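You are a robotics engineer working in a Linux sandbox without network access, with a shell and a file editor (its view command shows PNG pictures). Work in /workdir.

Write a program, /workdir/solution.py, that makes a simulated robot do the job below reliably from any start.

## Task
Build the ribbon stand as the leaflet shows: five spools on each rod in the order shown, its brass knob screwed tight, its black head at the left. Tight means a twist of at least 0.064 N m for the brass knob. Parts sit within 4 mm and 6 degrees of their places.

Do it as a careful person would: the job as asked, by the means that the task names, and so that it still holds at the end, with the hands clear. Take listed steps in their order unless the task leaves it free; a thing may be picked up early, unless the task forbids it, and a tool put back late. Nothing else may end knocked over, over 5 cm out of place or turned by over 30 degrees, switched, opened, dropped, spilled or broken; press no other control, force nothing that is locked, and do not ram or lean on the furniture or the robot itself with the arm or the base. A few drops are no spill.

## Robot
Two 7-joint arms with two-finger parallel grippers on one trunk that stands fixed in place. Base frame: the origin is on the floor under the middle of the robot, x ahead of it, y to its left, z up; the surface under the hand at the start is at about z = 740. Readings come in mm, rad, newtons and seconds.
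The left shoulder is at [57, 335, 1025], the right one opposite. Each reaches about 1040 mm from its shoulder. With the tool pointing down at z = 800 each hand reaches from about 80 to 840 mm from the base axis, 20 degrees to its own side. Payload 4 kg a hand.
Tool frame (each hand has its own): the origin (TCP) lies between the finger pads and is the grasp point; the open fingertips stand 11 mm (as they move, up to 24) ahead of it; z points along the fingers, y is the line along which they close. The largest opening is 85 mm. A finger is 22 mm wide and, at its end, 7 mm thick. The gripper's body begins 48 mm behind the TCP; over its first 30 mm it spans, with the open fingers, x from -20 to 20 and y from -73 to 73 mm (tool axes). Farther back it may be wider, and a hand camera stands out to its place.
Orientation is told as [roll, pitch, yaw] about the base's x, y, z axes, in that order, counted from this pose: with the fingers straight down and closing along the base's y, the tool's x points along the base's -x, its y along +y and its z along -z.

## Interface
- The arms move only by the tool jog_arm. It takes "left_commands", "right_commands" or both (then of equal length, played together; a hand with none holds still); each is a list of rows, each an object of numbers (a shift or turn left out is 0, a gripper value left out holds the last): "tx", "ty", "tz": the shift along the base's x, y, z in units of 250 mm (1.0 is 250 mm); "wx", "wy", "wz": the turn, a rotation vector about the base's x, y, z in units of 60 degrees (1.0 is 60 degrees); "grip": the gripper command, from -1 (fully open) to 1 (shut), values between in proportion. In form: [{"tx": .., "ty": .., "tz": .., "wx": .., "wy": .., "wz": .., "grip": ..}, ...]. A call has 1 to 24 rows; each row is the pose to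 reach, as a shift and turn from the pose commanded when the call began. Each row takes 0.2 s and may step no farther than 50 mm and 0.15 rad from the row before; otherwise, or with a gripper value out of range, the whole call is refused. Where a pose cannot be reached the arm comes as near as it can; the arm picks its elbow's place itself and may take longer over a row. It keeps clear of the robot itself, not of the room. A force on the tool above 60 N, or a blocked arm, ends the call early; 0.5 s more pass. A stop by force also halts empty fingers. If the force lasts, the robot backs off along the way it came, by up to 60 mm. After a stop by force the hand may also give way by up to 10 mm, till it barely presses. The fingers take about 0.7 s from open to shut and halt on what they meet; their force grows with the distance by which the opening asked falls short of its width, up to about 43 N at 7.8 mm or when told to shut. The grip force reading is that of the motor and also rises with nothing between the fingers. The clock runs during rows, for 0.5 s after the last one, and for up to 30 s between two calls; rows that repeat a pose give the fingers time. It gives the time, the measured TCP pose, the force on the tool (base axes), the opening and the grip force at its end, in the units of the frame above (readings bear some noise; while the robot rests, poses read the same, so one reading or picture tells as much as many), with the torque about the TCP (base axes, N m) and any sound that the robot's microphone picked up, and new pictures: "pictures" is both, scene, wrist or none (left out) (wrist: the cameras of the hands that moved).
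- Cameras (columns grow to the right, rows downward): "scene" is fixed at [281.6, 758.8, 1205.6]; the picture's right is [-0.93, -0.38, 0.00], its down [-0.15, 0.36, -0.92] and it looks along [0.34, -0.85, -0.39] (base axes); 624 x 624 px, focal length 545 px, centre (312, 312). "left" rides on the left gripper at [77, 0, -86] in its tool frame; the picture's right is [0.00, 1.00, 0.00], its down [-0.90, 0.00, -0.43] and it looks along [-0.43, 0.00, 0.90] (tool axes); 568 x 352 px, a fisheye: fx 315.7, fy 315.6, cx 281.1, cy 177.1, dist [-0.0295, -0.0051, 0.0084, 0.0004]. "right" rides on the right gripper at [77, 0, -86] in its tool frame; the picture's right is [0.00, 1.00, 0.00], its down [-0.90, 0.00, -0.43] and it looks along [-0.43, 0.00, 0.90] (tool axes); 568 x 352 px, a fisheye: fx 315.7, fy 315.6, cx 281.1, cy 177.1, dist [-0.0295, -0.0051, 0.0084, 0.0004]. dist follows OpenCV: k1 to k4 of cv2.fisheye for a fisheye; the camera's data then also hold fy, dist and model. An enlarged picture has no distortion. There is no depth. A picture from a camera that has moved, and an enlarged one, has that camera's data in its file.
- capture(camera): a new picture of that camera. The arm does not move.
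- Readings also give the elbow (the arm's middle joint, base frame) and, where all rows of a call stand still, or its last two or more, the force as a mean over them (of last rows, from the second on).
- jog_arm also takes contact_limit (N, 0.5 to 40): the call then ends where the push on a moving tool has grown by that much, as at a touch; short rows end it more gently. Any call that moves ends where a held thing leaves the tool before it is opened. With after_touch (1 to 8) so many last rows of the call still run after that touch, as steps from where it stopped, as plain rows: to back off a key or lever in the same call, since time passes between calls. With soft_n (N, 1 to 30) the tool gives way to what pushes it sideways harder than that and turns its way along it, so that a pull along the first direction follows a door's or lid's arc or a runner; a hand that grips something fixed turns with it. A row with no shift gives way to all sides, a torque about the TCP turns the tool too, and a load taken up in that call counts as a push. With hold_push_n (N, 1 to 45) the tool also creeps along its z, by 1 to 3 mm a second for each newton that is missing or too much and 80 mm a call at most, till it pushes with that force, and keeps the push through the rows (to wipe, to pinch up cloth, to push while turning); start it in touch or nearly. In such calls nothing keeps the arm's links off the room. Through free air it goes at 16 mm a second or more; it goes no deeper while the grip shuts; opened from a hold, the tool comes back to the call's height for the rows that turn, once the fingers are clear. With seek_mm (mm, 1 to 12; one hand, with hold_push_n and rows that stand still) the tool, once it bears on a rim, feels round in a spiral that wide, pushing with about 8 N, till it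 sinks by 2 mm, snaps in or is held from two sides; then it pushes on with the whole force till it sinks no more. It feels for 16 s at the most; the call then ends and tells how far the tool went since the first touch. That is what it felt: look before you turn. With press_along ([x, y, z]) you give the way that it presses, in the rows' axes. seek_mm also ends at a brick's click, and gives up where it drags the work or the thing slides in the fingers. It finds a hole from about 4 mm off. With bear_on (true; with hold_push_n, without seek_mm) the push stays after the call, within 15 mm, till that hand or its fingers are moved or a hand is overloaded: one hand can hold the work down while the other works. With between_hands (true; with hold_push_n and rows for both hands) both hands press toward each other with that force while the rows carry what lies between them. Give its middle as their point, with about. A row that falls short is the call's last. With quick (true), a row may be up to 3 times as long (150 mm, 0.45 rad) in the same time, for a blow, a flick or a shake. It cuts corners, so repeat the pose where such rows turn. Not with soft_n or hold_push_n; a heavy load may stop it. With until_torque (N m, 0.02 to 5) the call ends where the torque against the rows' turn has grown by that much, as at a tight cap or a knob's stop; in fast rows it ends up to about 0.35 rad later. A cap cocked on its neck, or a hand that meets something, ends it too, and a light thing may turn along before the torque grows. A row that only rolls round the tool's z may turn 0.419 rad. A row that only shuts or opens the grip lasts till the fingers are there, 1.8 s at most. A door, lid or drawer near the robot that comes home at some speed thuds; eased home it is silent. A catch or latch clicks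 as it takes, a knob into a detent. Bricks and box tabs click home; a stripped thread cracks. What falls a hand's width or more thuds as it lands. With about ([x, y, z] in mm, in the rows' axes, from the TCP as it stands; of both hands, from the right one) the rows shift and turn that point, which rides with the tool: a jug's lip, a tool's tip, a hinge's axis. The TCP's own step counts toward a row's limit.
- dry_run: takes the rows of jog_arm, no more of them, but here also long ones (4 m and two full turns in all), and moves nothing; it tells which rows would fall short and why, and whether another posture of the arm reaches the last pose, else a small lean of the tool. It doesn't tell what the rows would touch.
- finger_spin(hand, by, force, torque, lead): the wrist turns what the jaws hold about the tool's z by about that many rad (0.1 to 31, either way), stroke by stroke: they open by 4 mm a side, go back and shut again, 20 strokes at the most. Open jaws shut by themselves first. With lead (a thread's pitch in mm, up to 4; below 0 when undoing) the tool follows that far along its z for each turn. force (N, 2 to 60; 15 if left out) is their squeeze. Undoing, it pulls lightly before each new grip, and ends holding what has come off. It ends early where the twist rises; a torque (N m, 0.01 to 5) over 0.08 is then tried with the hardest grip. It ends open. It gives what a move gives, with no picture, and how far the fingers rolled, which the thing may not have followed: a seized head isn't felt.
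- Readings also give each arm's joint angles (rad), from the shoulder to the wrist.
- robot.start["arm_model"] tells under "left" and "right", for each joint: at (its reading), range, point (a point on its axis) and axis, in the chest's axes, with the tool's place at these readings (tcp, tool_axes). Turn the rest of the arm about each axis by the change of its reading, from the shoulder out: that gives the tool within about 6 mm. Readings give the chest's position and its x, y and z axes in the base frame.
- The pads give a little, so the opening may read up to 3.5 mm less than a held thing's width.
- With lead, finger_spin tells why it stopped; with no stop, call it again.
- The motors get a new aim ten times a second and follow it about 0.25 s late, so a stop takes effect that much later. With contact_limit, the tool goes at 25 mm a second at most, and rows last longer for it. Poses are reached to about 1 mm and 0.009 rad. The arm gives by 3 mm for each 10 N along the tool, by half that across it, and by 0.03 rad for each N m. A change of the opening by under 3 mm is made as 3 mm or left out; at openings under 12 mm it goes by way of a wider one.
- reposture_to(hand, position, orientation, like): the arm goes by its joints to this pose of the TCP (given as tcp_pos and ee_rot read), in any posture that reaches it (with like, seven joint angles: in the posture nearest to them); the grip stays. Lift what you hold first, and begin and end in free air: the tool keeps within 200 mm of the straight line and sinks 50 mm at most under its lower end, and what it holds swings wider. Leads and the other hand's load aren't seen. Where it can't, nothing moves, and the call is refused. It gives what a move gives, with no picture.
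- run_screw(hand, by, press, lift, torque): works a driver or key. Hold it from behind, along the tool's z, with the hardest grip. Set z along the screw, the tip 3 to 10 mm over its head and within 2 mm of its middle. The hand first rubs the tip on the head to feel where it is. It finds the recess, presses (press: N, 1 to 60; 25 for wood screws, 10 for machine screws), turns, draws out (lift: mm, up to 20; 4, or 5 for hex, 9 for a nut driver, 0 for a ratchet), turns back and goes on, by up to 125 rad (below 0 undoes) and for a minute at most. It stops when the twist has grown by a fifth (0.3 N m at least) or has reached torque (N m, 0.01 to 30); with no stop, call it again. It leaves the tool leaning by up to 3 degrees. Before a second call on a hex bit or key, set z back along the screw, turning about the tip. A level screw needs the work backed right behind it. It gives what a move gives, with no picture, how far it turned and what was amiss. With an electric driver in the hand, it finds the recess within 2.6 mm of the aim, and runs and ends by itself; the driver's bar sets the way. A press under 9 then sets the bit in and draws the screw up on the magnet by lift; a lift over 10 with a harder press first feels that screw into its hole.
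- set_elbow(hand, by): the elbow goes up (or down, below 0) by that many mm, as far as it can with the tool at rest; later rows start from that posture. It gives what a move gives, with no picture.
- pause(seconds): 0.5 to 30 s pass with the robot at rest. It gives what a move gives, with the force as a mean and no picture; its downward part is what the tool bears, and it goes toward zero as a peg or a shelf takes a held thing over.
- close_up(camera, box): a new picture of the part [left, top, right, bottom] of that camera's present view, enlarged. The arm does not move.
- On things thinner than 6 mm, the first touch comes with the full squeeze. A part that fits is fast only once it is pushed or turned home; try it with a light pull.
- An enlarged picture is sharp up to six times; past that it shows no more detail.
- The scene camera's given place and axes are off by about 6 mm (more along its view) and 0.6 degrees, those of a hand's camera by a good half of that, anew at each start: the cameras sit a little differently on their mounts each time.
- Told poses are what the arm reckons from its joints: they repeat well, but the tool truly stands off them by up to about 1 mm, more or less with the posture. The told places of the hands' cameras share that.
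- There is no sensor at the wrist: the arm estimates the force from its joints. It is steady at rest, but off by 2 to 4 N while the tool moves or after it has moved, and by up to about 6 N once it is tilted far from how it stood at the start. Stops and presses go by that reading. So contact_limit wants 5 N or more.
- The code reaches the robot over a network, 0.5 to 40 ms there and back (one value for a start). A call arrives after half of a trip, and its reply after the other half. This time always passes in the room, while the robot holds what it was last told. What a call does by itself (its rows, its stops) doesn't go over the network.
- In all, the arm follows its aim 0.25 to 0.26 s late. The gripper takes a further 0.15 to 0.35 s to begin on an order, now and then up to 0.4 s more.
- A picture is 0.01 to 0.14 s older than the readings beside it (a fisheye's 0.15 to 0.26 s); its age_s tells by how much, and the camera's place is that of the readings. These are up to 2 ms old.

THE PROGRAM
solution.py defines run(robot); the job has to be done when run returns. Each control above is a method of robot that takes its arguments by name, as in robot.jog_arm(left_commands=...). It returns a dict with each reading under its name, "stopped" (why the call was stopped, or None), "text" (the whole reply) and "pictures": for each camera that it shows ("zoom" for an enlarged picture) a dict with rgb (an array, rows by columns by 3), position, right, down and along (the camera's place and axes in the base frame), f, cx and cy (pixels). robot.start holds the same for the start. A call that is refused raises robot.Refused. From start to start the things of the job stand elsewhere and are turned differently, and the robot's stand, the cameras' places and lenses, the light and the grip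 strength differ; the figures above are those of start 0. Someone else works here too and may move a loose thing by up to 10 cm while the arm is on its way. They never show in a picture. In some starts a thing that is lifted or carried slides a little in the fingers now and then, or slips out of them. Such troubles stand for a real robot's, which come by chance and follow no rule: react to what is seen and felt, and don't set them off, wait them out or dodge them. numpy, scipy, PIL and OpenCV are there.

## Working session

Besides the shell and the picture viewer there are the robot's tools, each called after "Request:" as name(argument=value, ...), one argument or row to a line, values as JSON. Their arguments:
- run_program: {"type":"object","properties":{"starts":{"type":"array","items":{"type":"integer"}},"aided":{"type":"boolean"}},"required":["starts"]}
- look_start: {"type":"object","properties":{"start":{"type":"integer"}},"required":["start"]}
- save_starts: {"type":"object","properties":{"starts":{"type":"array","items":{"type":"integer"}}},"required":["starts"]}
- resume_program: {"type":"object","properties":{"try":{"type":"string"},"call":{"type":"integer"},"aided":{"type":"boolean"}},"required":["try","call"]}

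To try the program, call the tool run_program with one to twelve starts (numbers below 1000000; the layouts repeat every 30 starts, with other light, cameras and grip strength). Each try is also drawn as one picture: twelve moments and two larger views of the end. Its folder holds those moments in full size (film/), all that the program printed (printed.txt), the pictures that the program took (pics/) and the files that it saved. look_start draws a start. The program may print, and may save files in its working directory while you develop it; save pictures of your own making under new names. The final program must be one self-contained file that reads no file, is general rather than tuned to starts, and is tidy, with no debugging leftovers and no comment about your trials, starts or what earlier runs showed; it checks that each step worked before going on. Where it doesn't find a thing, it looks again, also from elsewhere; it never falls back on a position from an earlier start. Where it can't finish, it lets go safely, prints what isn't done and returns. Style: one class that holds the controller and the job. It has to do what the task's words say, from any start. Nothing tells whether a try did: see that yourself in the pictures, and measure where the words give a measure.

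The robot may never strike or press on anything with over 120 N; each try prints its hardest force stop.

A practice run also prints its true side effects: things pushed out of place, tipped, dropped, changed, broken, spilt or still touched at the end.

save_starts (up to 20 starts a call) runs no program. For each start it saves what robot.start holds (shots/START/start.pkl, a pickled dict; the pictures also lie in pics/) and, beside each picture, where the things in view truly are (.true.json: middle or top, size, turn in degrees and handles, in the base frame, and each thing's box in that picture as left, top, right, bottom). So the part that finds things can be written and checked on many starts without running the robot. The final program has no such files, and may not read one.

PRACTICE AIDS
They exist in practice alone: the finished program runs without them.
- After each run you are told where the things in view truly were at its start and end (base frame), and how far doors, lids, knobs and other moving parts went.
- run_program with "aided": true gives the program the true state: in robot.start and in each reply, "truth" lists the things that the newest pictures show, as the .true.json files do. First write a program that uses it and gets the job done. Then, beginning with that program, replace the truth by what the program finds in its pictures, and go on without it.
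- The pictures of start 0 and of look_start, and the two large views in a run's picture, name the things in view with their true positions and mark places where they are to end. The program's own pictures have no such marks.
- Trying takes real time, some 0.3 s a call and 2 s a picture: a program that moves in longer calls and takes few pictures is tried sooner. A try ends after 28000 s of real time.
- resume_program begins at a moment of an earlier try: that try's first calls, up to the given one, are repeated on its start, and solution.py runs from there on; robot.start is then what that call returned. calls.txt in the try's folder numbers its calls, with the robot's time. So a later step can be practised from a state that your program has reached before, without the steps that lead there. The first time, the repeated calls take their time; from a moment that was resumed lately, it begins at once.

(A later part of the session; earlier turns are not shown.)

```bash
cd /workdir && sed -n 268,345p src/00_head.py; cat src/15_arms.py
```

```text
def finger_edges(s):
    seen = unit(np.array([1, -0.3 * s, -1]))
    return [line((x, s * y, -25), (x, s * y, 5), seen, pitch=2) for x, y in ((-11, 42.6), (11, 44), (11, 49.1))] + [
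        line((-6, s * 42.6, 10.5), (6, s * 42.6, 10.5), seen, pitch=1),
        line((10.3, s * 43.1, 7.9), (10.3, s * 48.6, 7.9), seen, pitch=0.5, inset=0.5)]


def hand_solids(opening):
    """Body, camera, wrist and then the fingers with their linkage, in the tool's frame."""
    tip, w = 24 - 13 * (opening / 85) ** 2.6, opening / 2
    solids = [box((-22, 22), (-42, 42), (-130, -55)), box((-56, -20), (-25, 25), (-112, -68)),
              box((20, 105), (-20, 20), (-125, -88)), box((20, 95), (-48, 48), (-175, -135)),
              drum(47, -360, -130)]
    for s in (-1, 1):
        solids += [box((-11, 11), (s * w, s * (w + 7)), (tip - 38, tip)),
                   box((-9, 9), (s * (w + 5), s * (w + 13)), (tip - 40, tip - 14)),
                   box((-14, 14), (s * (w + 2), s * (w + 24)), (tip - 62, tip - 40)),
                   box((-20, 20), (s * 10, s * (56 + opening / 5)), (-100, tip - 60))]
    return solids


@lru_cache(maxsize=None)
def hand_skin(opening):
    solids = hand_solids(opening)
    points = skin(solids)
    return points[gap(solids, points) > -1]


SLOTS = [(x, y, half) for x in (-67, 67) for y, half in ((25, 23.5), (-38, 10.5))]
SPOOL_ENDS = [ring(r, 11 + 11 * f, f, side, count) for f in (1, -1) for r, side, count in ((26.8, -1, 32), (6, 0, 16))]
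SHAPES = {
    "spool": shape([drum(26, 0, 22)], SPOOL_ENDS + [
        ring(r, 11 + z * f, f, side, count) for f in (1, -1)
        for r, z, side, count in ((21.6, 11, 0, 32), (10.9, 11, 0, 20), (26.9, 9.7, 1, 32), (25.8, -9.4, 1, 32))],
        [(26, 5, 19, 6)]),
    "white spool": shape([drum(26, 0, 22)], SPOOL_ENDS + [ring(26.8, 11 - 11 * f, f, 1) for f in (1, -1)]),
    "knob": shape([drum(12, 0, 3), drum(7, 3, 16), drum(13.8, 16, 27), drum(12.5, 27, 28)],
                  [rim(13.3, 27.7, 1), rim(13.7, 16, -1), rim(12, 3, 1), rim(11.8, 0, -1)], [(7, 5, 15, 3), (13.9, 17, 27, 2)]),
    "rod": shape([drum(19, 0, 12), drum(7, 12, 25), drum(12, 25, 28), drum(5, 28, 142), drum(3, 142, 152)],
                 [rim(18.7, 11.5, 1), rim(18.8, 0, -1), rim(2.1, 152, 1, 12)],
                 [(19, 2, 11, 2), (5, 30, 140, 4), (2.9, 143, 150, 1.5)]),
    "base": shape([box((-95, 95), (-75, 75), (-18, 0))],
                  [rectangle(x, y, 5, half) for x, y, half in SLOTS]
                  + [rectangle(0, -62.3, 30, 8), rectangle(0, 0, 95, 75, inset=10),
                     rectangle(0, 0, 95, 75, -18, -1, wall=True, inset=10)]),
    "panel": panel_shape(),
    "groove": shape([box((-19, 19), (-60, 60), (-22, 8))]),
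    "leaflet": shape([box((-148, 148), (-210, 210), (-80, 0))], [rectangle(0, 0, 148, 210, inset=10)]),
    "fingers": shape([], finger_edges(-1) + finger_edges(1)),
}


# ---- Looks

def ramp(value, low, high):
    return np.clip((value - low) / (high - low), 0, 1)


def trait(name, colours):
    red, blue = colours[..., 0], colours[..., 2]
    warmth = (red - blue) / (red + blue + 0.1)
    if name == "light":
        return np.minimum(colours.min(-1), 1.4)
    if name.endswith("thing"):
        grey = colours.mean(-1)
        return np.max([ramp(np.ptp(colours, axis=-1) / (grey + 0.05), 0.035, 0.07), ramp(grey, 1.15, 1.3),
                       ramp(grey, 0.7, 0.5)], axis=0)
    if name == "dark":
        return ramp(colours.max(-1), 0.8, 0.6) * ramp(np.abs(warmth), 0.2, 0.1)
    if name == "brass":
        return np.maximum(ramp(warmth, 0.04, 0.12), ramp(colours.min(-1), 1.15, 1.25))
    return ramp(warmth, -0.05, -0.2) if name == "blue" else ramp(warmth, 0.05, 0.13)


def on_panel(points, xs=(0,)):
    return np.array([(x, y, z + 22) for x in xs for y, z in points], float)



    # ---- Moving the arms

    def follow(self, ways, opening=None, look=False, **options):
        """Leads each hand through its poses, and tells whether that went without a stop."""
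        rows = max(map(len, ways.values())) + 2 * look
        ways = {hand: way + way[-1:] * (rows - len(way)) for hand, way in ways.items()}
        for first in range(0, rows, 24):
            commands = {hand + "_commands": self.rows(self.tool(hand), way[first:first + 24], opening)
                        for hand, way in ways.items()}
            self.obey(self.robot.jog_arm, pictures="wrist" if look and first + 24 >= rows else "none",
                      **commands, **options)
            ends = [(self.tool(hand), way[:first + 24][-1]) for hand, way in ways.items()]
            if self.reading["stopped"] or any(apart(*end) > 12 or length(turn_between(*end)) > 0.05 for end in ends):
                return False
        return True

    @staticmethod
    def rows(start, way, opening):
        rows, last = [], np.zeros(3)
        for T in way:
            turn = turn_between(start, T)
            last = min((turn, turn - 2 * np.pi * unit(turn)), key=lambda v: length(v - last))
            values = np.r_[(T - start)[:3, 3] / 250, last / np.radians(60)]
            rows.append(dict(zip(("tx", "ty", "tz", "wx", "wy", "wz"), values.tolist())))
            if opening is not None:
                rows[-1]["grip"] = float(np.clip(1 - 2 * opening / 85, -1, 1))
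        return rows

    def obey(self, control, **arguments):
        """Calls one of the robot's controls and keeps track of what the hand holds."""
        try:
            self.reading = control(**arguments)
        except self.robot.Refused as refusal:
            raise self.Setback(f"the robot refused a move ({refusal})") from refusal
        if self.held:
            thing = self.held.thing
            thing.T = self.tool(self.hand) @ self.held.T
            if "left the tool" in (self.reading["stopped"] or "") or self.opening(self.hand) < self.held.grip.width - 4:
                thing.T[2, 3] = self.held.origin[2, 3]
                self.lose(thing, self.held.goal)
                self.held = None
                raise self.Setback(f"the {thing.name} slipped out of the fingers")

    def glide(self, goal, pitch=40.0, **options):
        """The working hand goes straight to a pose. Tells whether it got there."""
        return self.follow({self.hand: straight(self.tool(self.hand), goal, pitch)}, **options)

    def glance(self, goal):
        """The working hand goes straight toward a pose, and returns its view from where it got."""
        if not self.glide(goal, 20, look=True):
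            self.glide(self.tool(self.hand), look=True)
        return self.view(self.hand)

    def set_opening(self, opening):
        self.follow({self.hand: [self.tool(self.hand)]}, opening)

    def wrist(self, hand, tools):
        return tools[..., :3, 3] - HAND * tools[..., :3, 2] - self.shoulder[hand]

    def twist(self, hand):
        """The twist that the wrist would have with the elbow up, counted on past half a turn as its joints are."""
        tool, joints = self.tool(hand), self.joints(hand)
        swing, _, twist = wrist_joints(self.wrist(hand, tool), tool)
        about = SIDE[hand] * (joints[4] + joints[6]) - swing
        return about + wrap(twist - about)

    def way(self, hand, goal, height):
        """Poses that lead straight up or down to a height, across at that height, and on to the goal.

        Across, the wrist's joints turn evenly, so that they don't run into their limits and the wrist doesn't flip.
        """
        start = self.tool(hand)
        ends = np.array([raised(T, height - T[2, 3]) for T in (start, goal)])
        wrists = within_reach(self.wrist(hand, ends))
        joints = wrist_joints(wrists, ends)
        joints[0, 2] = self.twist(hand) + wrap(joints[0, 2] - self.twist(hand))
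        joints = np.clip(joints, (-2.2, 0.35, -2.8), (2.2, 1.8, 2.8))
        count = int(max(apart(*ends) / 12, np.abs(joints[1] - joints[0]).max() / 0.04)) + 2
        wrists = np.linspace(*wrists, count)
        turns = Rotation.from_euler("ZYZ", np.linspace(*joints, count) + (0, 0, np.pi)).as_matrix()
        tools = np.array([ends[0]] * count)
        for _ in range(6):
            wrists = within_reach(wrists + 0.6 * (height - tools[:, 2, 3:]) * UP)
            tools[:, :3, :3] = forearm(wrists) @ turns
            tools[:, :3, 3] = self.shoulder[hand] + wrists + HAND * tools[:, :3, 2]
        corners = [start, tools[0]]
        for T, after in zip(tools[1:], tools[2:]):
            if len(straight(corners[-1], after, 45)) > 1:
                corners.append(T)
        corners += [tools[-1], goal]
        return [T for A, B in zip(corners, corners[1:]) if apart(A, B) > 1 or length(turn_between(A, B)) > 0.01
                for T in straight(A, B, 45)] + [goal]

    def load(self):
        """Points all over the held thing, in the tool's frame."""
        return apply(self.held.T, skin(shape_of(self.held.thing).solids)) if self.held else np.zeros((0, 3))

    def overhang(self):
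        return length(self.load()).max(initial=20) - 20

    def clear_way(self, goal, opening):
        """The lowest way to the goal that leaves room round the hand and its load; else the roomiest.

        An empty hand stays high, and so does any hand while a thing is missing.
        """
        start, solids = self.tool(self.hand), self.solids(self.held and self.held.thing)
        points = np.r_[hand_skin(round(max(opening or 0, self.opening(self.hand)))), self.load()]
        wanted = min(25, self.room([start, goal], points, solids) - 1)
        lowest = (min if self.held else max)(start[2, 3], goal[2, 3])
        if (self.missing() or not self.held) and length((goal - start)[:2, 3]) > 80:
            lowest = max(lowest, TABLE + 200 + self.overhang())
        best = -np.inf, None
        for height in np.arange(lowest, max(lowest, TABLE + 380) + 1, 25):
            way = self.way(self.hand, goal, height)
            dense = [T for A, B in zip([start] + way, way) for T in straight(A, B, 14)]
            room = self.room(dense, points, solids)
            if room >= wanted:
                return way
            best = max(best, (room, way), key=lambda option: option[0])
        return best[1]

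    def stride(self, way, opening, look):
        """Leads the working hand along a way in stretches, raising the elbow wherever it has drifted aside."""
        for first in range(0, len(way), 12):
            if abs(self.joints(self.hand)[2]) > 0.6:
                self.obey(self.robot.set_elbow, hand=self.hand, by=200)
            if not self.follow({self.hand: way[first:first + 12]}, opening, look and first + 12 >= len(way)):
                return False
        return True

    def travel(self, goal, opening=None, look=False):
        """Brings the working hand to a pose in free air, if need be in a new posture, and returns its view."""
        for attempt in range(3):
            if attempt == 2 or abs(self.joints(self.hand)[4]) > 2.8 or self.joints(self.hand)[5] < -0.2:
                self.start_afresh()
            if self.stride(self.clear_way(goal, opening), opening, look):
                return self.view(self.hand) if look else None
            if self.reading["stopped"]:
                for thing in self.standing():
                    if length((thing.T - self.tool(self.hand))[:2, 3]) < 150:
                        self.lose(thing)
                raise self.Setback(f"the {self.hand} hand met something on its way")
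        raise self.Setback(f"the {self.hand} arm doesn't get there")

    def start_afresh(self):
        """Lifts the hand and leads the arm by its joints, a quarter of the way at a time, to an easy posture."""
        hand, side = self.hand, SIDE[self.hand]
        self.glide(raised(self.tool(hand), max(0, TABLE + 230 + self.overhang() - self.tool(hand)[2, 3])))
        easy = -side * heading(self.wrist(hand, self.tool(hand))), 0.3, 0, 1.4, 0, 1.4, 0
        for joints in np.linspace(self.joints(hand), easy, 5)[1:]:
            T = pose(self.shoulder[hand])
            for swing, bend, link in zip(joints[:6:2] * (-side, side, side), joints[1::2], (UPPER_ARM, FOREARM, HAND)):
                T = T @ yawed(0, 0, 0, swing) @ pose(turn=(0, bend, 0)) @ pose(link * UP)
            angles = Rotation.from_matrix((T @ yawed(0, 0, 0, side * joints[6]))[:3, :3] * (1, -1, -1)).as_euler("xyz")
            self.obey(self.robot.reposture_to, hand=hand, position=T[:3, 3].tolist(), orientation=angles.tolist(),
                      like=joints.tolist())

    def park(self):
        if apart(self.tool(self.hand), PARKED[self.hand]) > 10:
            self.travel(PARKED[self.hand])

    def use(self, hand):
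        if hand != self.hand:
            self.park()
            self.hand = hand
```

```bash
cd /workdir && cat src/20_plan.py; sed -n 1,200p src/30_job.py
```

```text
    # ---- Reach and room

    def strain(self, hand, tools):
        """How hard these poses are for the arm with its elbow up: 0 is easy, over 1 is out of reach."""
        wrist = self.wrist(hand, tools)
        reach, (swing, bend, twist) = length(wrist), np.abs(np.moveaxis(wrist_joints(wrist, tools), -1, 0))
        elbow_out = ((wrist - FOREARM * forearm(wrist)[..., 2])[..., :2] * unit(wrist[..., :2])).sum(-1)
        return np.max([(reach - 560) / 165, (480 - reach) / 170, (240 - elbow_out) / 150, (250 - wrist[..., 0]) / 130,
                       (330 - length((wrist + 2 * self.shoulder[hand] * (0, 1, 0))[..., :2])) / 130,
                       swing / 2.3, (bend - 1.3) / 0.6, (0.85 - bend) / 0.65, (twist / 2.95) ** 3,
                       -SIDE[hand] * tools[..., 1, 3] / 400], axis=0)

    @staticmethod
    def room(tools, points, solids):
        """The least gap that these points, riding with the tool through these poses, leave to solids and table."""
        points = apply(np.asarray(tools), points).reshape(-1, 3)
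        return min(gap(solids, points[points[:, 2] < TABLE + 290]).min(initial=30), 6 * (points[:, 2].min() - TABLE))

    def easiest(self, hand, grip, poses, rise, solids):
        """Of these poses of a part the one that is best held with this grasp, as (cost, pose).

        The hand has to get there, open, along its fingers, and with the part from so far above.
        """
        tools = poses @ grip.tool
        backs = np.stack([drawn_back(tools, d) for d in np.linspace(0, grip.run_in, 4)], 1)
        lifts = np.stack([raised(tools, h) for h in np.linspace(0, rise, int(rise / 25) + 2)], 1)
        strains = self.strain(hand, np.concatenate([backs, lifts], 1)).max(1)
        best = np.inf, None
        for k in np.argsort(strains):
            if strains[k] > 1 or strains[k] ** 2 >= best[0]:
                break
            room = min(self.room(backs[k], hand_skin(grip.opening), solids),
                       self.room(lifts[k], hand_skin(grip.width), solids))
            cost = strains[k] ** 2 + max(0, 1 - room / 20)
            if room > 4 and cost < best[0]:
                best = cost, poses[k]
        return best

    @staticmethod
    def grips(thing):
        """The grasps that suit a thing as it is now. The base is taken through a free slot or by a panel."""
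        if thing.kind == "base":
            panels = [mounted.T for mounted in thing.parts if mounted.kind == "panel"]
            return ([grip for grip in GRASPS["base"] if all(apart(grip.tool, T) > 60 for T in panels)]
                    + [SimpleNamespace(**{**vars(grip), "tool": T @ grip.tool}) for T in panels for grip in GRASPS["panel"]])
        return GRASPS["loaded rod" if capped(thing) else thing.kind]

    def plan(self, things, goal, rise, grips=None):
        """The best hand and grasp to bring one of these things to a pose from so far above, or None."""
        best = None
        for thing in things:
            solids, turns = self.solids(thing), TURNS[thing.kind]
            for hand, grip in product(SIDE, grips or self.grips(thing)):
                second, end = self.easiest(hand, grip, goal @ turns, rise, solids)
                if end is not None:
                    first, start = self.easiest(hand, grip, thing.T @ turns, min(rise, 45), solids)
                    cost = first + second + grip.cost + 0.2 * (hand != self.hand)
                    if start is not None and (best is None or cost < best.cost):
                        best = SimpleNamespace(cost=cost, thing=thing, hand=hand, grip=grip, start=start, goal=end)
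        return best

    def free_places(self, thing):
        """Poses in which a thing could stand clear of all others, the nearest first. The base has to slide there."""
        sliding, start = thing.kind == "base", thing.T
        solids, outline = self.solids(thing), skin(shape_of(thing).solids)
        if sliding:
            places = [pose((x, y, 0)) @ start @ yawed(0, 0, 0, yaw)
                      for x, y, yaw in grid(np.arange(-150, 91, 30), np.arange(-120, 121, 40), np.arange(-4, 5) * 0.35)]
        else:
            places = [pose(p) for p in grid(np.arange(430, 740, 40), np.arange(-400, 401, 40), TABLE)]
        wanted = min(8, gap(solids, apply(start, outline)).min() - 1) if sliding else 28
        for T in sorted(places, key=lambda T: apart(start, T) + 100 * sliding * length(turn_between(start, T))):
            passed = straight(start, T, 15) if sliding else [T]
            if 430 <= T[0, 3] < 740 and gap(solids, apply(np.array(passed), outline)).min() > wanted:
                yield T

    # ---- Knowing where things are

    def survey(self, aside):
        """Both hands look the table over from several places, so far from its middle. Returns their views."""
        views, working = [], self.hand
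        for x, tilt, share in ((560, 10, 0.5), (650, 25, 0), (500, 10, 0)):
            ways = {}
            for hand, side in SIDE.items():
                goal = aimed((x, aside * side, TABLE + 300), tilt, -share * self.twist(hand))
                ways[hand] = self.way(hand, goal, max(goal[2, 3], self.tool(hand)[2, 3]))
            if self.follow(ways, 85, look=True):
                views += [self.view(hand) for hand in SIDE]
        self.follow({hand: self.way(hand, PARKED[hand], TABLE + 300) for hand in SIDE if hand != working})
        return views

    def look_round(self):
        views = [self.view(hand) for hand in SIDE] + self.survey(220)
        self.calibrate(views)
        self.find_leaflet(views)
        self.detect(views)
        self.search()
        for panel in self.known("panel"):
            self.fixtures += placed(panel.T, SHAPES["groove"].solids)

    def look_at(self, point):
        """Views of a spot on the table from three sides."""
        tools, views = raised(pose((*point[:2], TABLE)), self.overhang()) @ LOOKOUTS, []
        if not self.held:
            self.use(min(SIDE, key=lambda hand: self.strain(hand, tools).min() + 0.2 * (hand != self.hand)))
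        strains = self.strain(self.hand, tools)
        while len(views) < 3 and strains.min() < 1:
            tool = tools[strains.argmin()]
            views.append(self.travel(tool, None if self.held else 85, look=True))
            strains[length(apply(tools, CAMERA)[:, 0] - apply(tool, CAMERA)) < 100] = 1
        return views

    def review(self, views):
        """Finds missing things in these views, and those that the views show to have left their places."""
        self.detect(views)
        for thing in self.standing():
            if self.locate(views, thing, thing.T)[1] < 0.25:
                self.lose(thing)
        self.detect(views)

    def search(self):
        """Looks for all that is missing round where it was last seen, and then all over the table."""
        for thing in self.missing():
            if thing.T is None and thing.guesses:
                self.review(self.look_at(thing.guesses[-1][:3, 3]))
        for aside in (220, 400):
            if self.missing():
                self.put_back()
                self.park()
                self.review(self.survey(aside))

    def known(self, name):
        """The loose things of this name whose places are known."""
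        things = [thing for thing in self.things if thing.name == name and thing.T is not None]
        if not things:
            raise self.Setback(f"the {name} is nowhere to be seen")
        return things

    def confirm(self, thing, view):
        """Corrects a thing's pose from a near view; it counts as missing if it isn't where it was."""
        T, share = self.locate([view], thing, thing.T)
        if not share > 0.7:
            T, share = self.best([(T, share)] + [self.locate([view], thing, pose(p) @ thing.T) for p in circle(12, 8)])
        found_again = thing.guesses and apart(thing.guesses[-1], thing.T) < 4
        if not share > (0.35 if found_again else 0.65 if thing.kind in ("base", "panel") else 0.45):
            self.lose(thing)
            raise self.Setback(f"the {thing.name} isn't where it was")
        thing.T = T

    # ---- Taking and placing

    def grip(self, thing, grip):
        """Looks at a thing from close by and puts the open fingers round it."""
        self.confirm(thing, self.travel(drawn_back(thing.T @ grip.tool, grip.run_in), grip.opening, look=True))
        tool = thing.T @ grip.tool
        entry = drawn_back(tool, grip.run_in - 10)
        self.follow({self.hand: straight(self.tool(self.hand), entry) + straight(entry, tool, 10)}, contact_limit=10)
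        if apart(self.tool(self.hand), tool) > 3:
            self.miss(thing, grip, f"the fingers met something on their way to the {thing.name}")

    def squeeze(self, thing, grip):
        self.set_opening(0)
        if abs(self.opening(self.hand) - grip.width) > 3.5:
            self.miss(thing, grip, f"the fingers missed the {thing.name}")

    def miss(self, thing, grip, reason):
        self.lose(thing)
        self.back_off(grip)
        raise self.Setback(reason)

    def take(self, plan):
        """Grips a thing as planned and, unless it is the base, lifts it."""
        thing, grip = plan.thing, plan.grip
        self.use(plan.hand)
        thing.T = plan.start
        self.grip(thing, grip)
        self.squeeze(thing, grip)
        off = inverse(self.tool(self.hand)) @ thing.T @ grip.tool
        T = pose(off[:3, 3] * (1, 0, 1), turn_between(pose(), off) * (0, 1, 0)) @ inverse(grip.tool)
        self.held = SimpleNamespace(thing=thing, grip=grip, T=T, origin=thing.T, goal=plan.goal, misses=0)
        if thing is not self.base:
            self.glide(raised(self.tool(self.hand), 45), 15)

    def back_off(self, grip):
        """Opens the fingers, draws them back and returns the view from there."""
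        self.held = None
        self.set_opening(grip.opening)
        return self.glance(drawn_back(self.tool(self.hand), grip.run_in))

    def refit(self, view):
        """Finds how the held thing sits in the fingers. Returns how far it has slid, or NaN if that isn't seen."""
        thing, frame = self.held.thing, view.tool
        form, others, wobble = shape_of(thing), self.solids(thing), 0.03 * capped(thing)
        fits = [self.fit([view], form, thing.T, (1, 0.5, 1, 0, 0.008, wobble), others, frame)]
        if not fits[0][1] > 0.9:
            for step, turn in product(grid([0, -7, 7], [0], [0, -7, 7, 14, 21]), (0, 0.05)):
                start = pose(frame[:3, :3] @ step) @ thing.T
                T, share = self.fit([view], form, start, (4, 0.5, 4, 0, turn, wobble), others, frame)
                fits.append((T, share - 0.03 - min(1.5 * abs(turn_between(start, T) @ frame[:3, 1]), 0.08)))
        T, share = self.best(fits)
        if not share > 0.45:
            return np.nan
        slid = apart(T @ inverse(thing.T) @ frame, frame)
        thing.T, self.held.T = T, inverse(frame) @ T
        return slid

    def present(self, T):
        """Brings the held thing to a pose. Returns the view from there and how far the thing had slid."""
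        slides = []
        while len(slides) < 3 and (not slides or slides[-1] > 2.5):
            view = self.travel(T @ inverse(self.held.T), look=True)
            slides.append(self.refit(view))
        return view, sum(slides)

    def lower(self, T, height, force=8):
        """Lowers the held thing to a pose, feeling its way from so far above. Returns how far short it stopped."""
        thing, tool = self.held.thing, T @ inverse(self.held.T)
        above = raised(tool, height)
        self.glide(raised(tool, max(height, thing.T[2, 3] - T[2, 3])), 25)
        self.glide(above, 10)
        self.follow({self.hand: straight(above, tool, 5)}, contact_limit=force)
        return thing.T[2, 3] - T[2, 3]

    def settle(self, T, height, short):
        """Lowers the held thing and tells whether it got to within so much of the pose, allowing for a slide."""
        if self.lower(T, height) > short:
            self.refit(self.glance(self.tool(self.hand)))
        return self.held.thing.T[2, 3] - T[2, 3] <= short

    def insert(self, T):
        """Lowers the held panel into its slots. After two misses it feels round for them."""
        if not self.settle(T, 21, 8) and self.held.misses > 1:
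            self.follow({self.hand: [self.tool(self.hand)] * 2}, hold_push_n=8, seek_mm=5, press_along=[0, 0, -1])
        if self.held.thing.T[2, 3] - T[2, 3] > 5:
            self.withdraw(45, "the panel's tabs don't go into their slots")

    def withdraw(self, height, reason):
        """Lifts the held thing off again after a miss, till it is so high over its goal."""
        self.held.misses += 1
        self.glide(raised(self.tool(self.hand), self.held.goal[2, 3] + height - self.held.thing.T[2, 3]), 15)
        raise self.Setback(reason)

    def let_go(self, T):
        """Lets go of the held thing and sees whether it stays in this pose."""
        thing = self.held.thing
        thing.T = T
        self.confirm(thing, self.back_off(self.held.grip))

    def set_down(self, T):
        """Puts the held thing down and lets go of it."""
        thing, self.held.goal = self.held.thing, T
        if thing is self.base:
            self.glide(T @ inverse(self.held.T), 10)
        else:
            self.present(raised(T, 40))
            if thing.kind == "panel":
                self.insert(T)
            else:
                self.lower(raised(T, -1), 20, 6)
        self.let_go(T)

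    def put_back(self):
        if self.held:
            self.set_down(self.held.origin)

    def make_way(self, things, outlook):
        """Moves the first of these things for which that helps to a place where outlook() gives a good plan."""
        for thing in [thing for thing in things if thing.kind != "panel"]:
            options, start = [], thing.T
            for T in self.free_places(thing):
                thing.T = T
                later = outlook()
                thing.T = start
                move = later and self.plan([thing], T, 1 if thing is self.base else 40)
                if move:
```

```bash
cd /workdir && sed -n 200,420p src/30_job.py; cat dev.py build.py ed.py
```

```text
                if move:
                    options.append((later.cost + 0.5 * move.cost + 0.02 * len(options), move))
                if len(options) == 12:
                    break
            if options:
                move = min(options, key=lambda option: option[0])[1]
                self.take(move)
                return self.set_down(move.goal)

    def fetch(self, things, whole, seat, rise):
        """Takes one of these things so that it can go to its seat on the whole. Returns the seat as it is turned."""
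        if self.held:
            thing = self.held.thing
            goal = self.easiest(self.hand, self.held.grip, whole.T @ seat @ TURNS[thing.kind], rise, self.solids(thing))[1]
            if thing.name == things[0].name and goal is not None and self.held.misses < (6 if thing.kind == "panel" else 2):
                return inverse(whole.T) @ goal
            self.put_back()

        def outlook():
            return self.plan(things, whole.T @ seat, rise)

        if not outlook():
            self.make_way([*things, whole], outlook)
        plan = outlook()
        if not plan:
            raise self.Setback(f"there is no way to bring the {things[0].name} to the {whole.name}")
        self.take(plan)
        return inverse(whole.T) @ plan.goal

    def hover(self, whole, seat, rise, aside=0):
        """Holds the part over its seat, or so far short of it, finds both in the picture and tells how far it slid."""
        view, slid = self.present(raised(whole.T @ seat, rise) @ pose((-aside, 0, 0)))
        self.confirm(whole, view)
        self.held.goal = whole.T @ seat
        if np.isnan(slid) and self.held.thing.kind != "panel":
            self.held.misses += 1
            raise self.Setback(f"the {self.held.thing.name} doesn't sit in the fingers as it should")
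        return slid

    def assemble(self, name, whole, seat, bring):
        """Brings a thing of this name to its seat on the whole, unless one sits there, and counts it as a part."""
        def seated():
            return [thing for thing in self.standing() if thing.name == name
                    and apart(thing.T @ TURNS[thing.kind], whole.T @ seat).min() < 10
                    and abs(thing.T[:3, 2] @ (whole.T @ seat)[:3, 2]) > 0.95]

        self.known(whole.name)
        if not seated():
            bring(self.known(name), whole, seat)
        if not seated():
            raise self.Setback(f"the {name} doesn't sit on the {whole.name}")
        thing = seated()[0]
        self.things = [other for other in self.things if other is not thing]
        thing.T = seat
        whole.parts.append(thing)

    # ---- The steps

    def square_up(self, seat):
        """Stands the held panel on the base, beside its slots, and takes a new grip with the fingers round it."""
        beside = self.base.T @ pose(seat[:3, 3] * 0.7 + 16 * UP)
        self.lower(raised(beside, -10), 30)
        self.set_opening(14)
        self.glide(beside @ self.held.grip.tool, 5)
        self.set_opening(0)
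        self.held.T = inverse(self.tool(self.hand)) @ beside
        self.glide(raised(self.tool(self.hand), 29), 10)

    def bring_panel(self, panels, base, seat):
        self.fetch(panels, base, seat, 45)
        if not self.hover(base, seat, 45) < 2.5 or self.held.misses % 2:
            self.square_up(seat)
            self.hover(base, seat, 45)
        self.insert(base.T @ seat)
        self.let_go(base.T @ seat)

    def bring_spool(self, spools, rod, seat):
        rise = 162 - seat[2, 3]
        above = self.fetch(spools, rod, raised(seat, 2), rise)
        self.hover(rod, above, rise, 75)
        if not self.settle(rod.T @ above, rise - 6, 6):
            self.withdraw(rise + 4, f"the {spools[0].name} spool doesn't go down the rod")
        self.let_go(rod.T @ seat)

    def bring_knob(self, knobs, rod, seat):
        pressed = self.fetch(knobs, rod, raised(seat, -2), 25)
        self.hover(rod, pressed, 25, 40)
        self.lower(rod.T @ pressed, 14, 5)
        self.wind(self.tool(self.hand), 8)
        if not self.hangs(rod):
            self.withdraw(25, "the knob doesn't catch the rod's thread")
        self.let_go(rod.T @ seat)

    def hangs(self, rod):
        """Tries with a light lift whether the rod comes along with the knob in the fingers."""
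        tool, points = self.tool(self.hand), apply(rod.T, skin(shape_of(rod).solids, 3))
        before, after = self.sample(self.glance(tool), points), self.glance(raised(tool, 8))
        self.glide(tool, 4)
        hanging, standing = (np.nanmean(ramp(length(self.sample(after, points + height * UP) - before), 0.08, 0.4))
                             for height in (8, 0))
        return not standing < hanging

    def bring_rod(self, rods, base, seat):
        seat = self.fetch(rods, base, seat, 55)
        self.hover(base, seat, 55)
        if not self.settle(raised(base.T @ seat, -1), 45, 5):
            self.withdraw(55, "the rod doesn't go into its notches")
        self.let_go(base.T @ seat)

    def choose_rod(self, name, notch, colours):
        """Names the rod that is easier to load and to take up afterwards, and moves it if it has to be."""
        self.put_back()
        rods, knobs, first, (base,) = map(self.known, ("rod", "knob", colours[0], "base"))

        def outlook(rod):
            plans = [self.plan(first, rod.T @ pose(30 * UP), 132)]
            rod.parts = [part("spool", colour, pose((28 + 22 * k) * UP)) for k, colour in enumerate(colours)]
            plans += [self.plan(knobs, rod.T @ pose(146 * UP), 25),
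                      self.plan([rod], base.T @ notch, 55, GRASPS["loaded rod"])]
            rod.parts = []
            return SimpleNamespace(cost=sum(plan.cost for plan in plans)) if all(plans) else None

        rod = min(rods, key=lambda rod: getattr(outlook(rod), "cost", np.inf))
        if not outlook(rod):
            self.make_way([rod], lambda: outlook(rod))
        rod.name = name

    def mount_on(self, whole, name, seat, bring):
        self.assemble(name, self.known(whole)[0], seat, bring)

    def roll(self, tool, twist, **options):
        """Rolls the hand about the axis of this tool pose, up to this twist."""
        now, own = self.twist(self.hand), wrist_joints(self.wrist(self.hand, tool), tool)[2]
        twists = np.r_[now, np.linspace(now, twist, min(int(abs(twist - now) / 0.25) + 2, 23))]
        self.follow({self.hand: [tool @ yawed(0, 0, 0, value - own) for value in twists]}, **options)

    def wind(self, tool, push):
        """Turns the gripped knob as far as the wrist goes, pressing the rod on the table. Returns the push felt."""
        self.roll(tool, 2.6, hold_push_n=push)
        felt = self.reading[self.hand + "_ft_force"][2]
        self.glide(raised(self.tool(self.hand), 0.55 * push))
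        return felt

    def tighten(self, name):
        """Screws the knob down in strokes. The table's friction holds the pressed rod till the knob is tight."""
        rod, = self.known(name)
        grip = grasp(aimed((0, 0, 178), 0), 27.5, 45, 40)
        cost, T, hand = min(((*self.easiest(hand, grip, rod.T @ SPINS, 1, self.solids(rod)), hand) for hand in SIDE),
                            key=lambda option: option[0] + 0.5 * (option[2] != self.hand))
        if T is None:
            raise self.Setback("the knob is out of reach")
        self.use(hand)
        rod.T = T
        self.grip(rod, grip)
        tool, pushes = rod.T @ grip.tool, []
        while len(pushes) < 14 and (sum(push > 5 for push in pushes) < 8 or pushes[-1] < 12):
            self.roll(tool, -2.6)
            self.squeeze(rod, grip)
            pushes.append(self.wind(tool, 15))
            self.set_opening(38)
        views = [self.back_off(grip)]
        self.roll(drawn_back(tool, grip.run_in), 0, look=True)
        views.append(self.view(hand))
        knob, share = self.fit(views, SHAPES["knob"], rod.T @ pose(145 * UP), (3, 3, 5, 0, 0, 0))
        if pushes[-1] < 12 or not share > 0.4 or knob[2, 3] > TABLE + 145.5:
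            raise self.Setback("the knob doesn't screw down")
        rod.T, rod.parts[-1].T = pose((*knob[:2, 3], TABLE)), pose(143 * UP)

    def steps(self):
        """The leaflet's steps, each as what it does, a method and its arguments."""
        for side, x in (("left", -67), ("right", 67)):
            yield f"setting the {side} panel", self.mount_on, "base", "panel", pose((x, 0, 0)), self.bring_panel
        for rod, (y, z), colours in ROWS:
            notch = pose((-85.5, y, z), (0, np.pi / 2, 0))
            yield f"choosing the {rod}", self.choose_rod, rod, notch, colours
            for k, colour in enumerate(colours):
                yield f"threading the {colour} spool", self.mount_on, rod, colour, pose((28 + 22 * k) * UP), self.bring_spool
            yield f"starting the knob on the {rod}", self.mount_on, rod, "knob", pose(148 * UP), self.bring_knob
            yield f"tightening the knob on the {rod}", self.tighten, rod
            yield f"laying the {rod} into its notches", self.mount_on, "base", rod, notch, self.bring_rod

    def attempt(self, step, *arguments):
        for _ in range(10):
            try:
                self.search()
                return step(*arguments)
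            except self.Setback as setback:
                reason = setback
        raise reason

    def build(self):
        left = list(self.steps())
        try:
            self.look_round()
            while left:
                self.attempt(*left[0][1:])
                del left[0]
        except self.Setback as setback:
            print(f"Stopped, as {setback}. Not done: {', '.join(step[0] for step in left)}.")
        for clear_up in (self.put_back, self.release, self.park):
            try:
                clear_up()
            except self.Setback as setback:
                print(f"While clearing up, {setback}.")

    def release(self):
        """Lowers whatever is still held till it rests on something, and lets go of it."""
        if self.held:
            tool = self.tool(self.hand)
            self.glide(raised(tool, TABLE + 20 - tool[2, 3]), 10, contact_limit=6)
            self.back_off(self.held.grip)


def run(robot):
    RibbonStand(robot).build()
import pickle as _pk, time as _tm, traceback as _tb, json as _js
CAP=1300
class Dev(RibbonStand):
    def __init__(s,robot):
        s.L=open('log.txt','w',buffering=1); s.nv=0; s.calls=0; s.quiet=False; s.t0=_tm.time(); s.depth=0; s.truth=None; s.said=0
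        RibbonStand.__init__(s,robot)
    def log(s,*a): print('%4d %6.1f'%(s.calls,s.reading['clock']),*a,file=s.L)
    def obey(s,control,**kw):
        if s.reading['clock']>CAP: raise TimeoutError('cap')
        before={h:s.tool(h) for h in SIDE}
        def wrapped(**k):
            r=control(**k); s.calls+=1; s.reading=r
            for h in SIDE:
                rows=k.get(h+'_commands')
                if rows or k.get('hand')==h:
                    e=''
                    if rows:
                        q=rows[-1]; G=pose(before[h][:3,3]+250*np.array([q.get(c,0) for c in('tx','ty','tz')]),np.radians(60)*np.array([q.get(c,0) for c in('wx','wy','wz')]))@pose(-before[h][:3,3])@before[h]
                        e='n%d err %s %s'%(len(rows),np.round((s.tool(h)-G)[:3,3],1),np.round(1e3*turn_between(G,s.tool(h))).astype(int))
                    s.log('   ',h[0],e,'p',np.round(r[h+'_tcp_pos']).astype(int),'q',np.round(r[h+'_joint angles'],1),'ez',round(r[h+'_elbow'][2]),'F',r[h+'_ft_force'],'Tz',r[h+'_wrist_torque'][2],'w',r[h+'_width'],
                      ' | '.join(l for l in r['text'].split('\n') if l.strip() and 'joints allow' not in l and not l.startswith(('left_','right_','chest','clock','picture','pics')))[:260])
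            if r.get('truth'): s.truth=r['truth']
            return r
        RibbonStand.obey(s,wrapped,**kw)
    def view(s,hand):
        v=RibbonStand.view(s,hand); v.n=s.nv; s.nv+=1; v.truth=s.reading.get('truth')
        p=dict(s.reading['pictures'][hand]); p['rgb']=cv2.imencode('.png',p['rgb'])[1]
        _pk.dump(dict(pic=p,hand=hand,tool=v.tool,w=s.opening(hand),mount=s.mount,mat=s.mat,things=s.things,held=s.held,truth=v.truth,call=s.calls),open('v%03d.pkl'%v.n,'wb'))
        return v
    def fit(s,views,form,T,slack,others=(),frame=None):
        R,sh=RibbonStand.fit(s,views,form,T,slack,others,frame)
        if not s.quiet:
            s.log('  fit v%d'%views[0].n,'edges',len(form.edges),'share',round(sh,2),'d',np.round((R-T)[:3,3],1),np.round(1e3*turn_between(T,R)).astype(int),'z',round(R[2,3]-TABLE,1))
        return R,sh
    def against_truth(s,thing,view):
        if not view.truth or thing.T is None: return ''
        c=apply(thing.T,dict(base=(0,0,-9),panel=(0,0,53.5),rod=(0,0,76),spool=(0,0,11),knob=(0,0,14))[thing.kind])
        key=dict(base='stand base',panel='panel',rod='rod',knob='knob').get(thing.kind,thing.name+' ribbon')
        ts=[t for t in view.truth if key in t['name']]
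        if ts:
            t=min(ts,key=lambda t:length(c-t['centre'])); return 'TRUTH %s yaw %.1f %s tilt %.1f %s'%(np.round(c-t['centre'],1),np.degrees(heading(thing.T[:3,0])),t['yaw'],np.degrees(np.arccos(np.clip(thing.T[2,2],-1,1))),t.get('tilt'))
        return ''
    def spied(s,name,*a):
        old,s.quiet=s.quiet,True; s.shares=shares=[]; fit=s.fit
        def spy(*a,**k):
            r=fit(*a,**k); shares.append(np.nan_to_num(r[1])); return r
        s.fit=spy
        try: return getattr(RibbonStand,name)(s,*a)
        finally: s.quiet=old; del s.fit
    def confirm(s,thing,view):
        T0=thing.T
        try: s.spied('confirm',thing,view)
        finally: s.log('  confirm v%d'%view.n,thing.name,'+%d'%len(thing.parts),'share0 %.2f max %.2f'%(s.shares[0],max(s.shares)),'' if thing.T is None else np.round((thing.T-T0)[:3,3],1),s.against_truth(thing,view))
    def refit(s,view):
        T0=s.held.T; r=s.spied('refit',view); d=s.held.T@inverse(T0)
        s.log('  refit v%d'%view.n,s.held.thing.name,round(r,1),'share0 %.2f max %.2f'%(s.shares[0],max(s.shares)),np.round(d[:3,3],1),np.round(1e3*turn_between(pose(),d)).astype(int),s.against_truth(s.held.thing,view)); return r
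    def hangs(s,rod):
        seen=[]; mean=np.nanmean
        def spy(*a,**k): seen.append(mean(*a,**k)); return seen[-1]
        np.nanmean=spy
        try: return RibbonStand.hangs(s,rod)
        finally: np.nanmean=mean; s.log('  hangs',np.round(seen,3))
    def lose(s,thing,*g):
        s.log('  lose',thing.name,np.round(thing.T[:3,3])); RibbonStand.lose(s,thing,*g)
def _quiet(name):
    def f(s,*a,**k):
        old,s.quiet=s.quiet,True; known=[t for t in s.things if t.T is not None]
        try: return getattr(RibbonStand,name)(s,*a,**k)
        finally:
            s.quiet=old
            if name=='detect': s.log('detect',[(t.name,None if t.T is None else np.round(t.T[:3,3]).astype(int).tolist(),None if t.T is None else round(float(t.T[2,2]),1)) for t in s.things if not any(t is k for k in known)])
            elif name=='calibrate': s.log('mount',{h:(np.round(M[:3,3],1),np.round(1e3*Rotation.from_matrix(M[:3,:3]).as_rotvec(),1)) for h,M in s.mount.items()})
    setattr(Dev,name,f)
for _n in('calibrate','detect','review'): _quiet(_n)
def _traced(name):
    def f(s,*a,**k):
        def d(x):
            if hasattr(x,'kind'): return x.name
            if isinstance(x,list): return ','.join(map(d,x))
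            if hasattr(x,'grip') and hasattr(x,'cost'): return '%s %s cost %.2f tilt %d'%(x.thing.name,x.hand,x.cost,round(np.degrees(np.arccos(-x.grip.tool[2,2]))))
            return str(x) if isinstance(x,(str,int,float,tuple)) else '.'
        s.log('>',name,*map(d,a))
        try: r=getattr(RibbonStand,name)(s,*a,**k)
        except RibbonStand.Setback as e:
            if not hasattr(e,'told'): e.told=1; s.log('SETBACK',e); s.said+=1; s.said<6 and print(s.calls,e)
            raise
        if isinstance(r,(float,bool,np.bool_)): s.log('<',name,round(float(r),1))
        return r
    if hasattr(RibbonStand,name): setattr(Dev,name,f)
for _n in 'mount_on tighten take lower start_afresh make_way set_down square_up insert choose_rod wind look_at survey release stand_up'.split(): _traced(_n)
def run(robot):
    s=Dev(robot)
    try: s.build()
    except Exception as e:
        s.log(_tb.format_exc()); print('EXC',repr(e))
    s.log('END real',round(_tm.time()-s.t0)); print('calls',s.calls,'clock',s.reading['clock'])
import glob,sys
src=''.join(open(f).read() for f in sorted(glob.glob('/workdir/src/*.py')))
open('/workdir/core.py','w').write(src)
if len(sys.argv)>1:
    open('/workdir/solution.py','w').write(src+''.join('\n\n'+open(f).read() for f in sys.argv[1:] if f!='final'))
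def sub(f,a,b):
    f='/workdir/'+(f if '/' in f or f.endswith('.py') else 'src/'+dict(h='00_head',e='10_eyes',f='12_find',a='15_arms',p='20_plan',j='30_job')[f]+'.py')
    s=open(f).read(); assert s.count(a)==1,(f,s.count(a),a); open(f,'w').write(s.replace(a,b))
def between(f,a,b,new):
    f='/workdir/'+(f if '/' in f or f.endswith('.py') else 'src/'+dict(h='00_head',e='10_eyes',f='12_find',a='15_arms',p='20_plan',j='30_job')[f]+'.py')
    s=open(f).read(); assert s.count(a)==1,(f,s.count(a),a); i=s.index(a); k=s.index(b,i+len(a)) if b else len(s); open(f,'w').write(s[:i]+new+s[k:])
```

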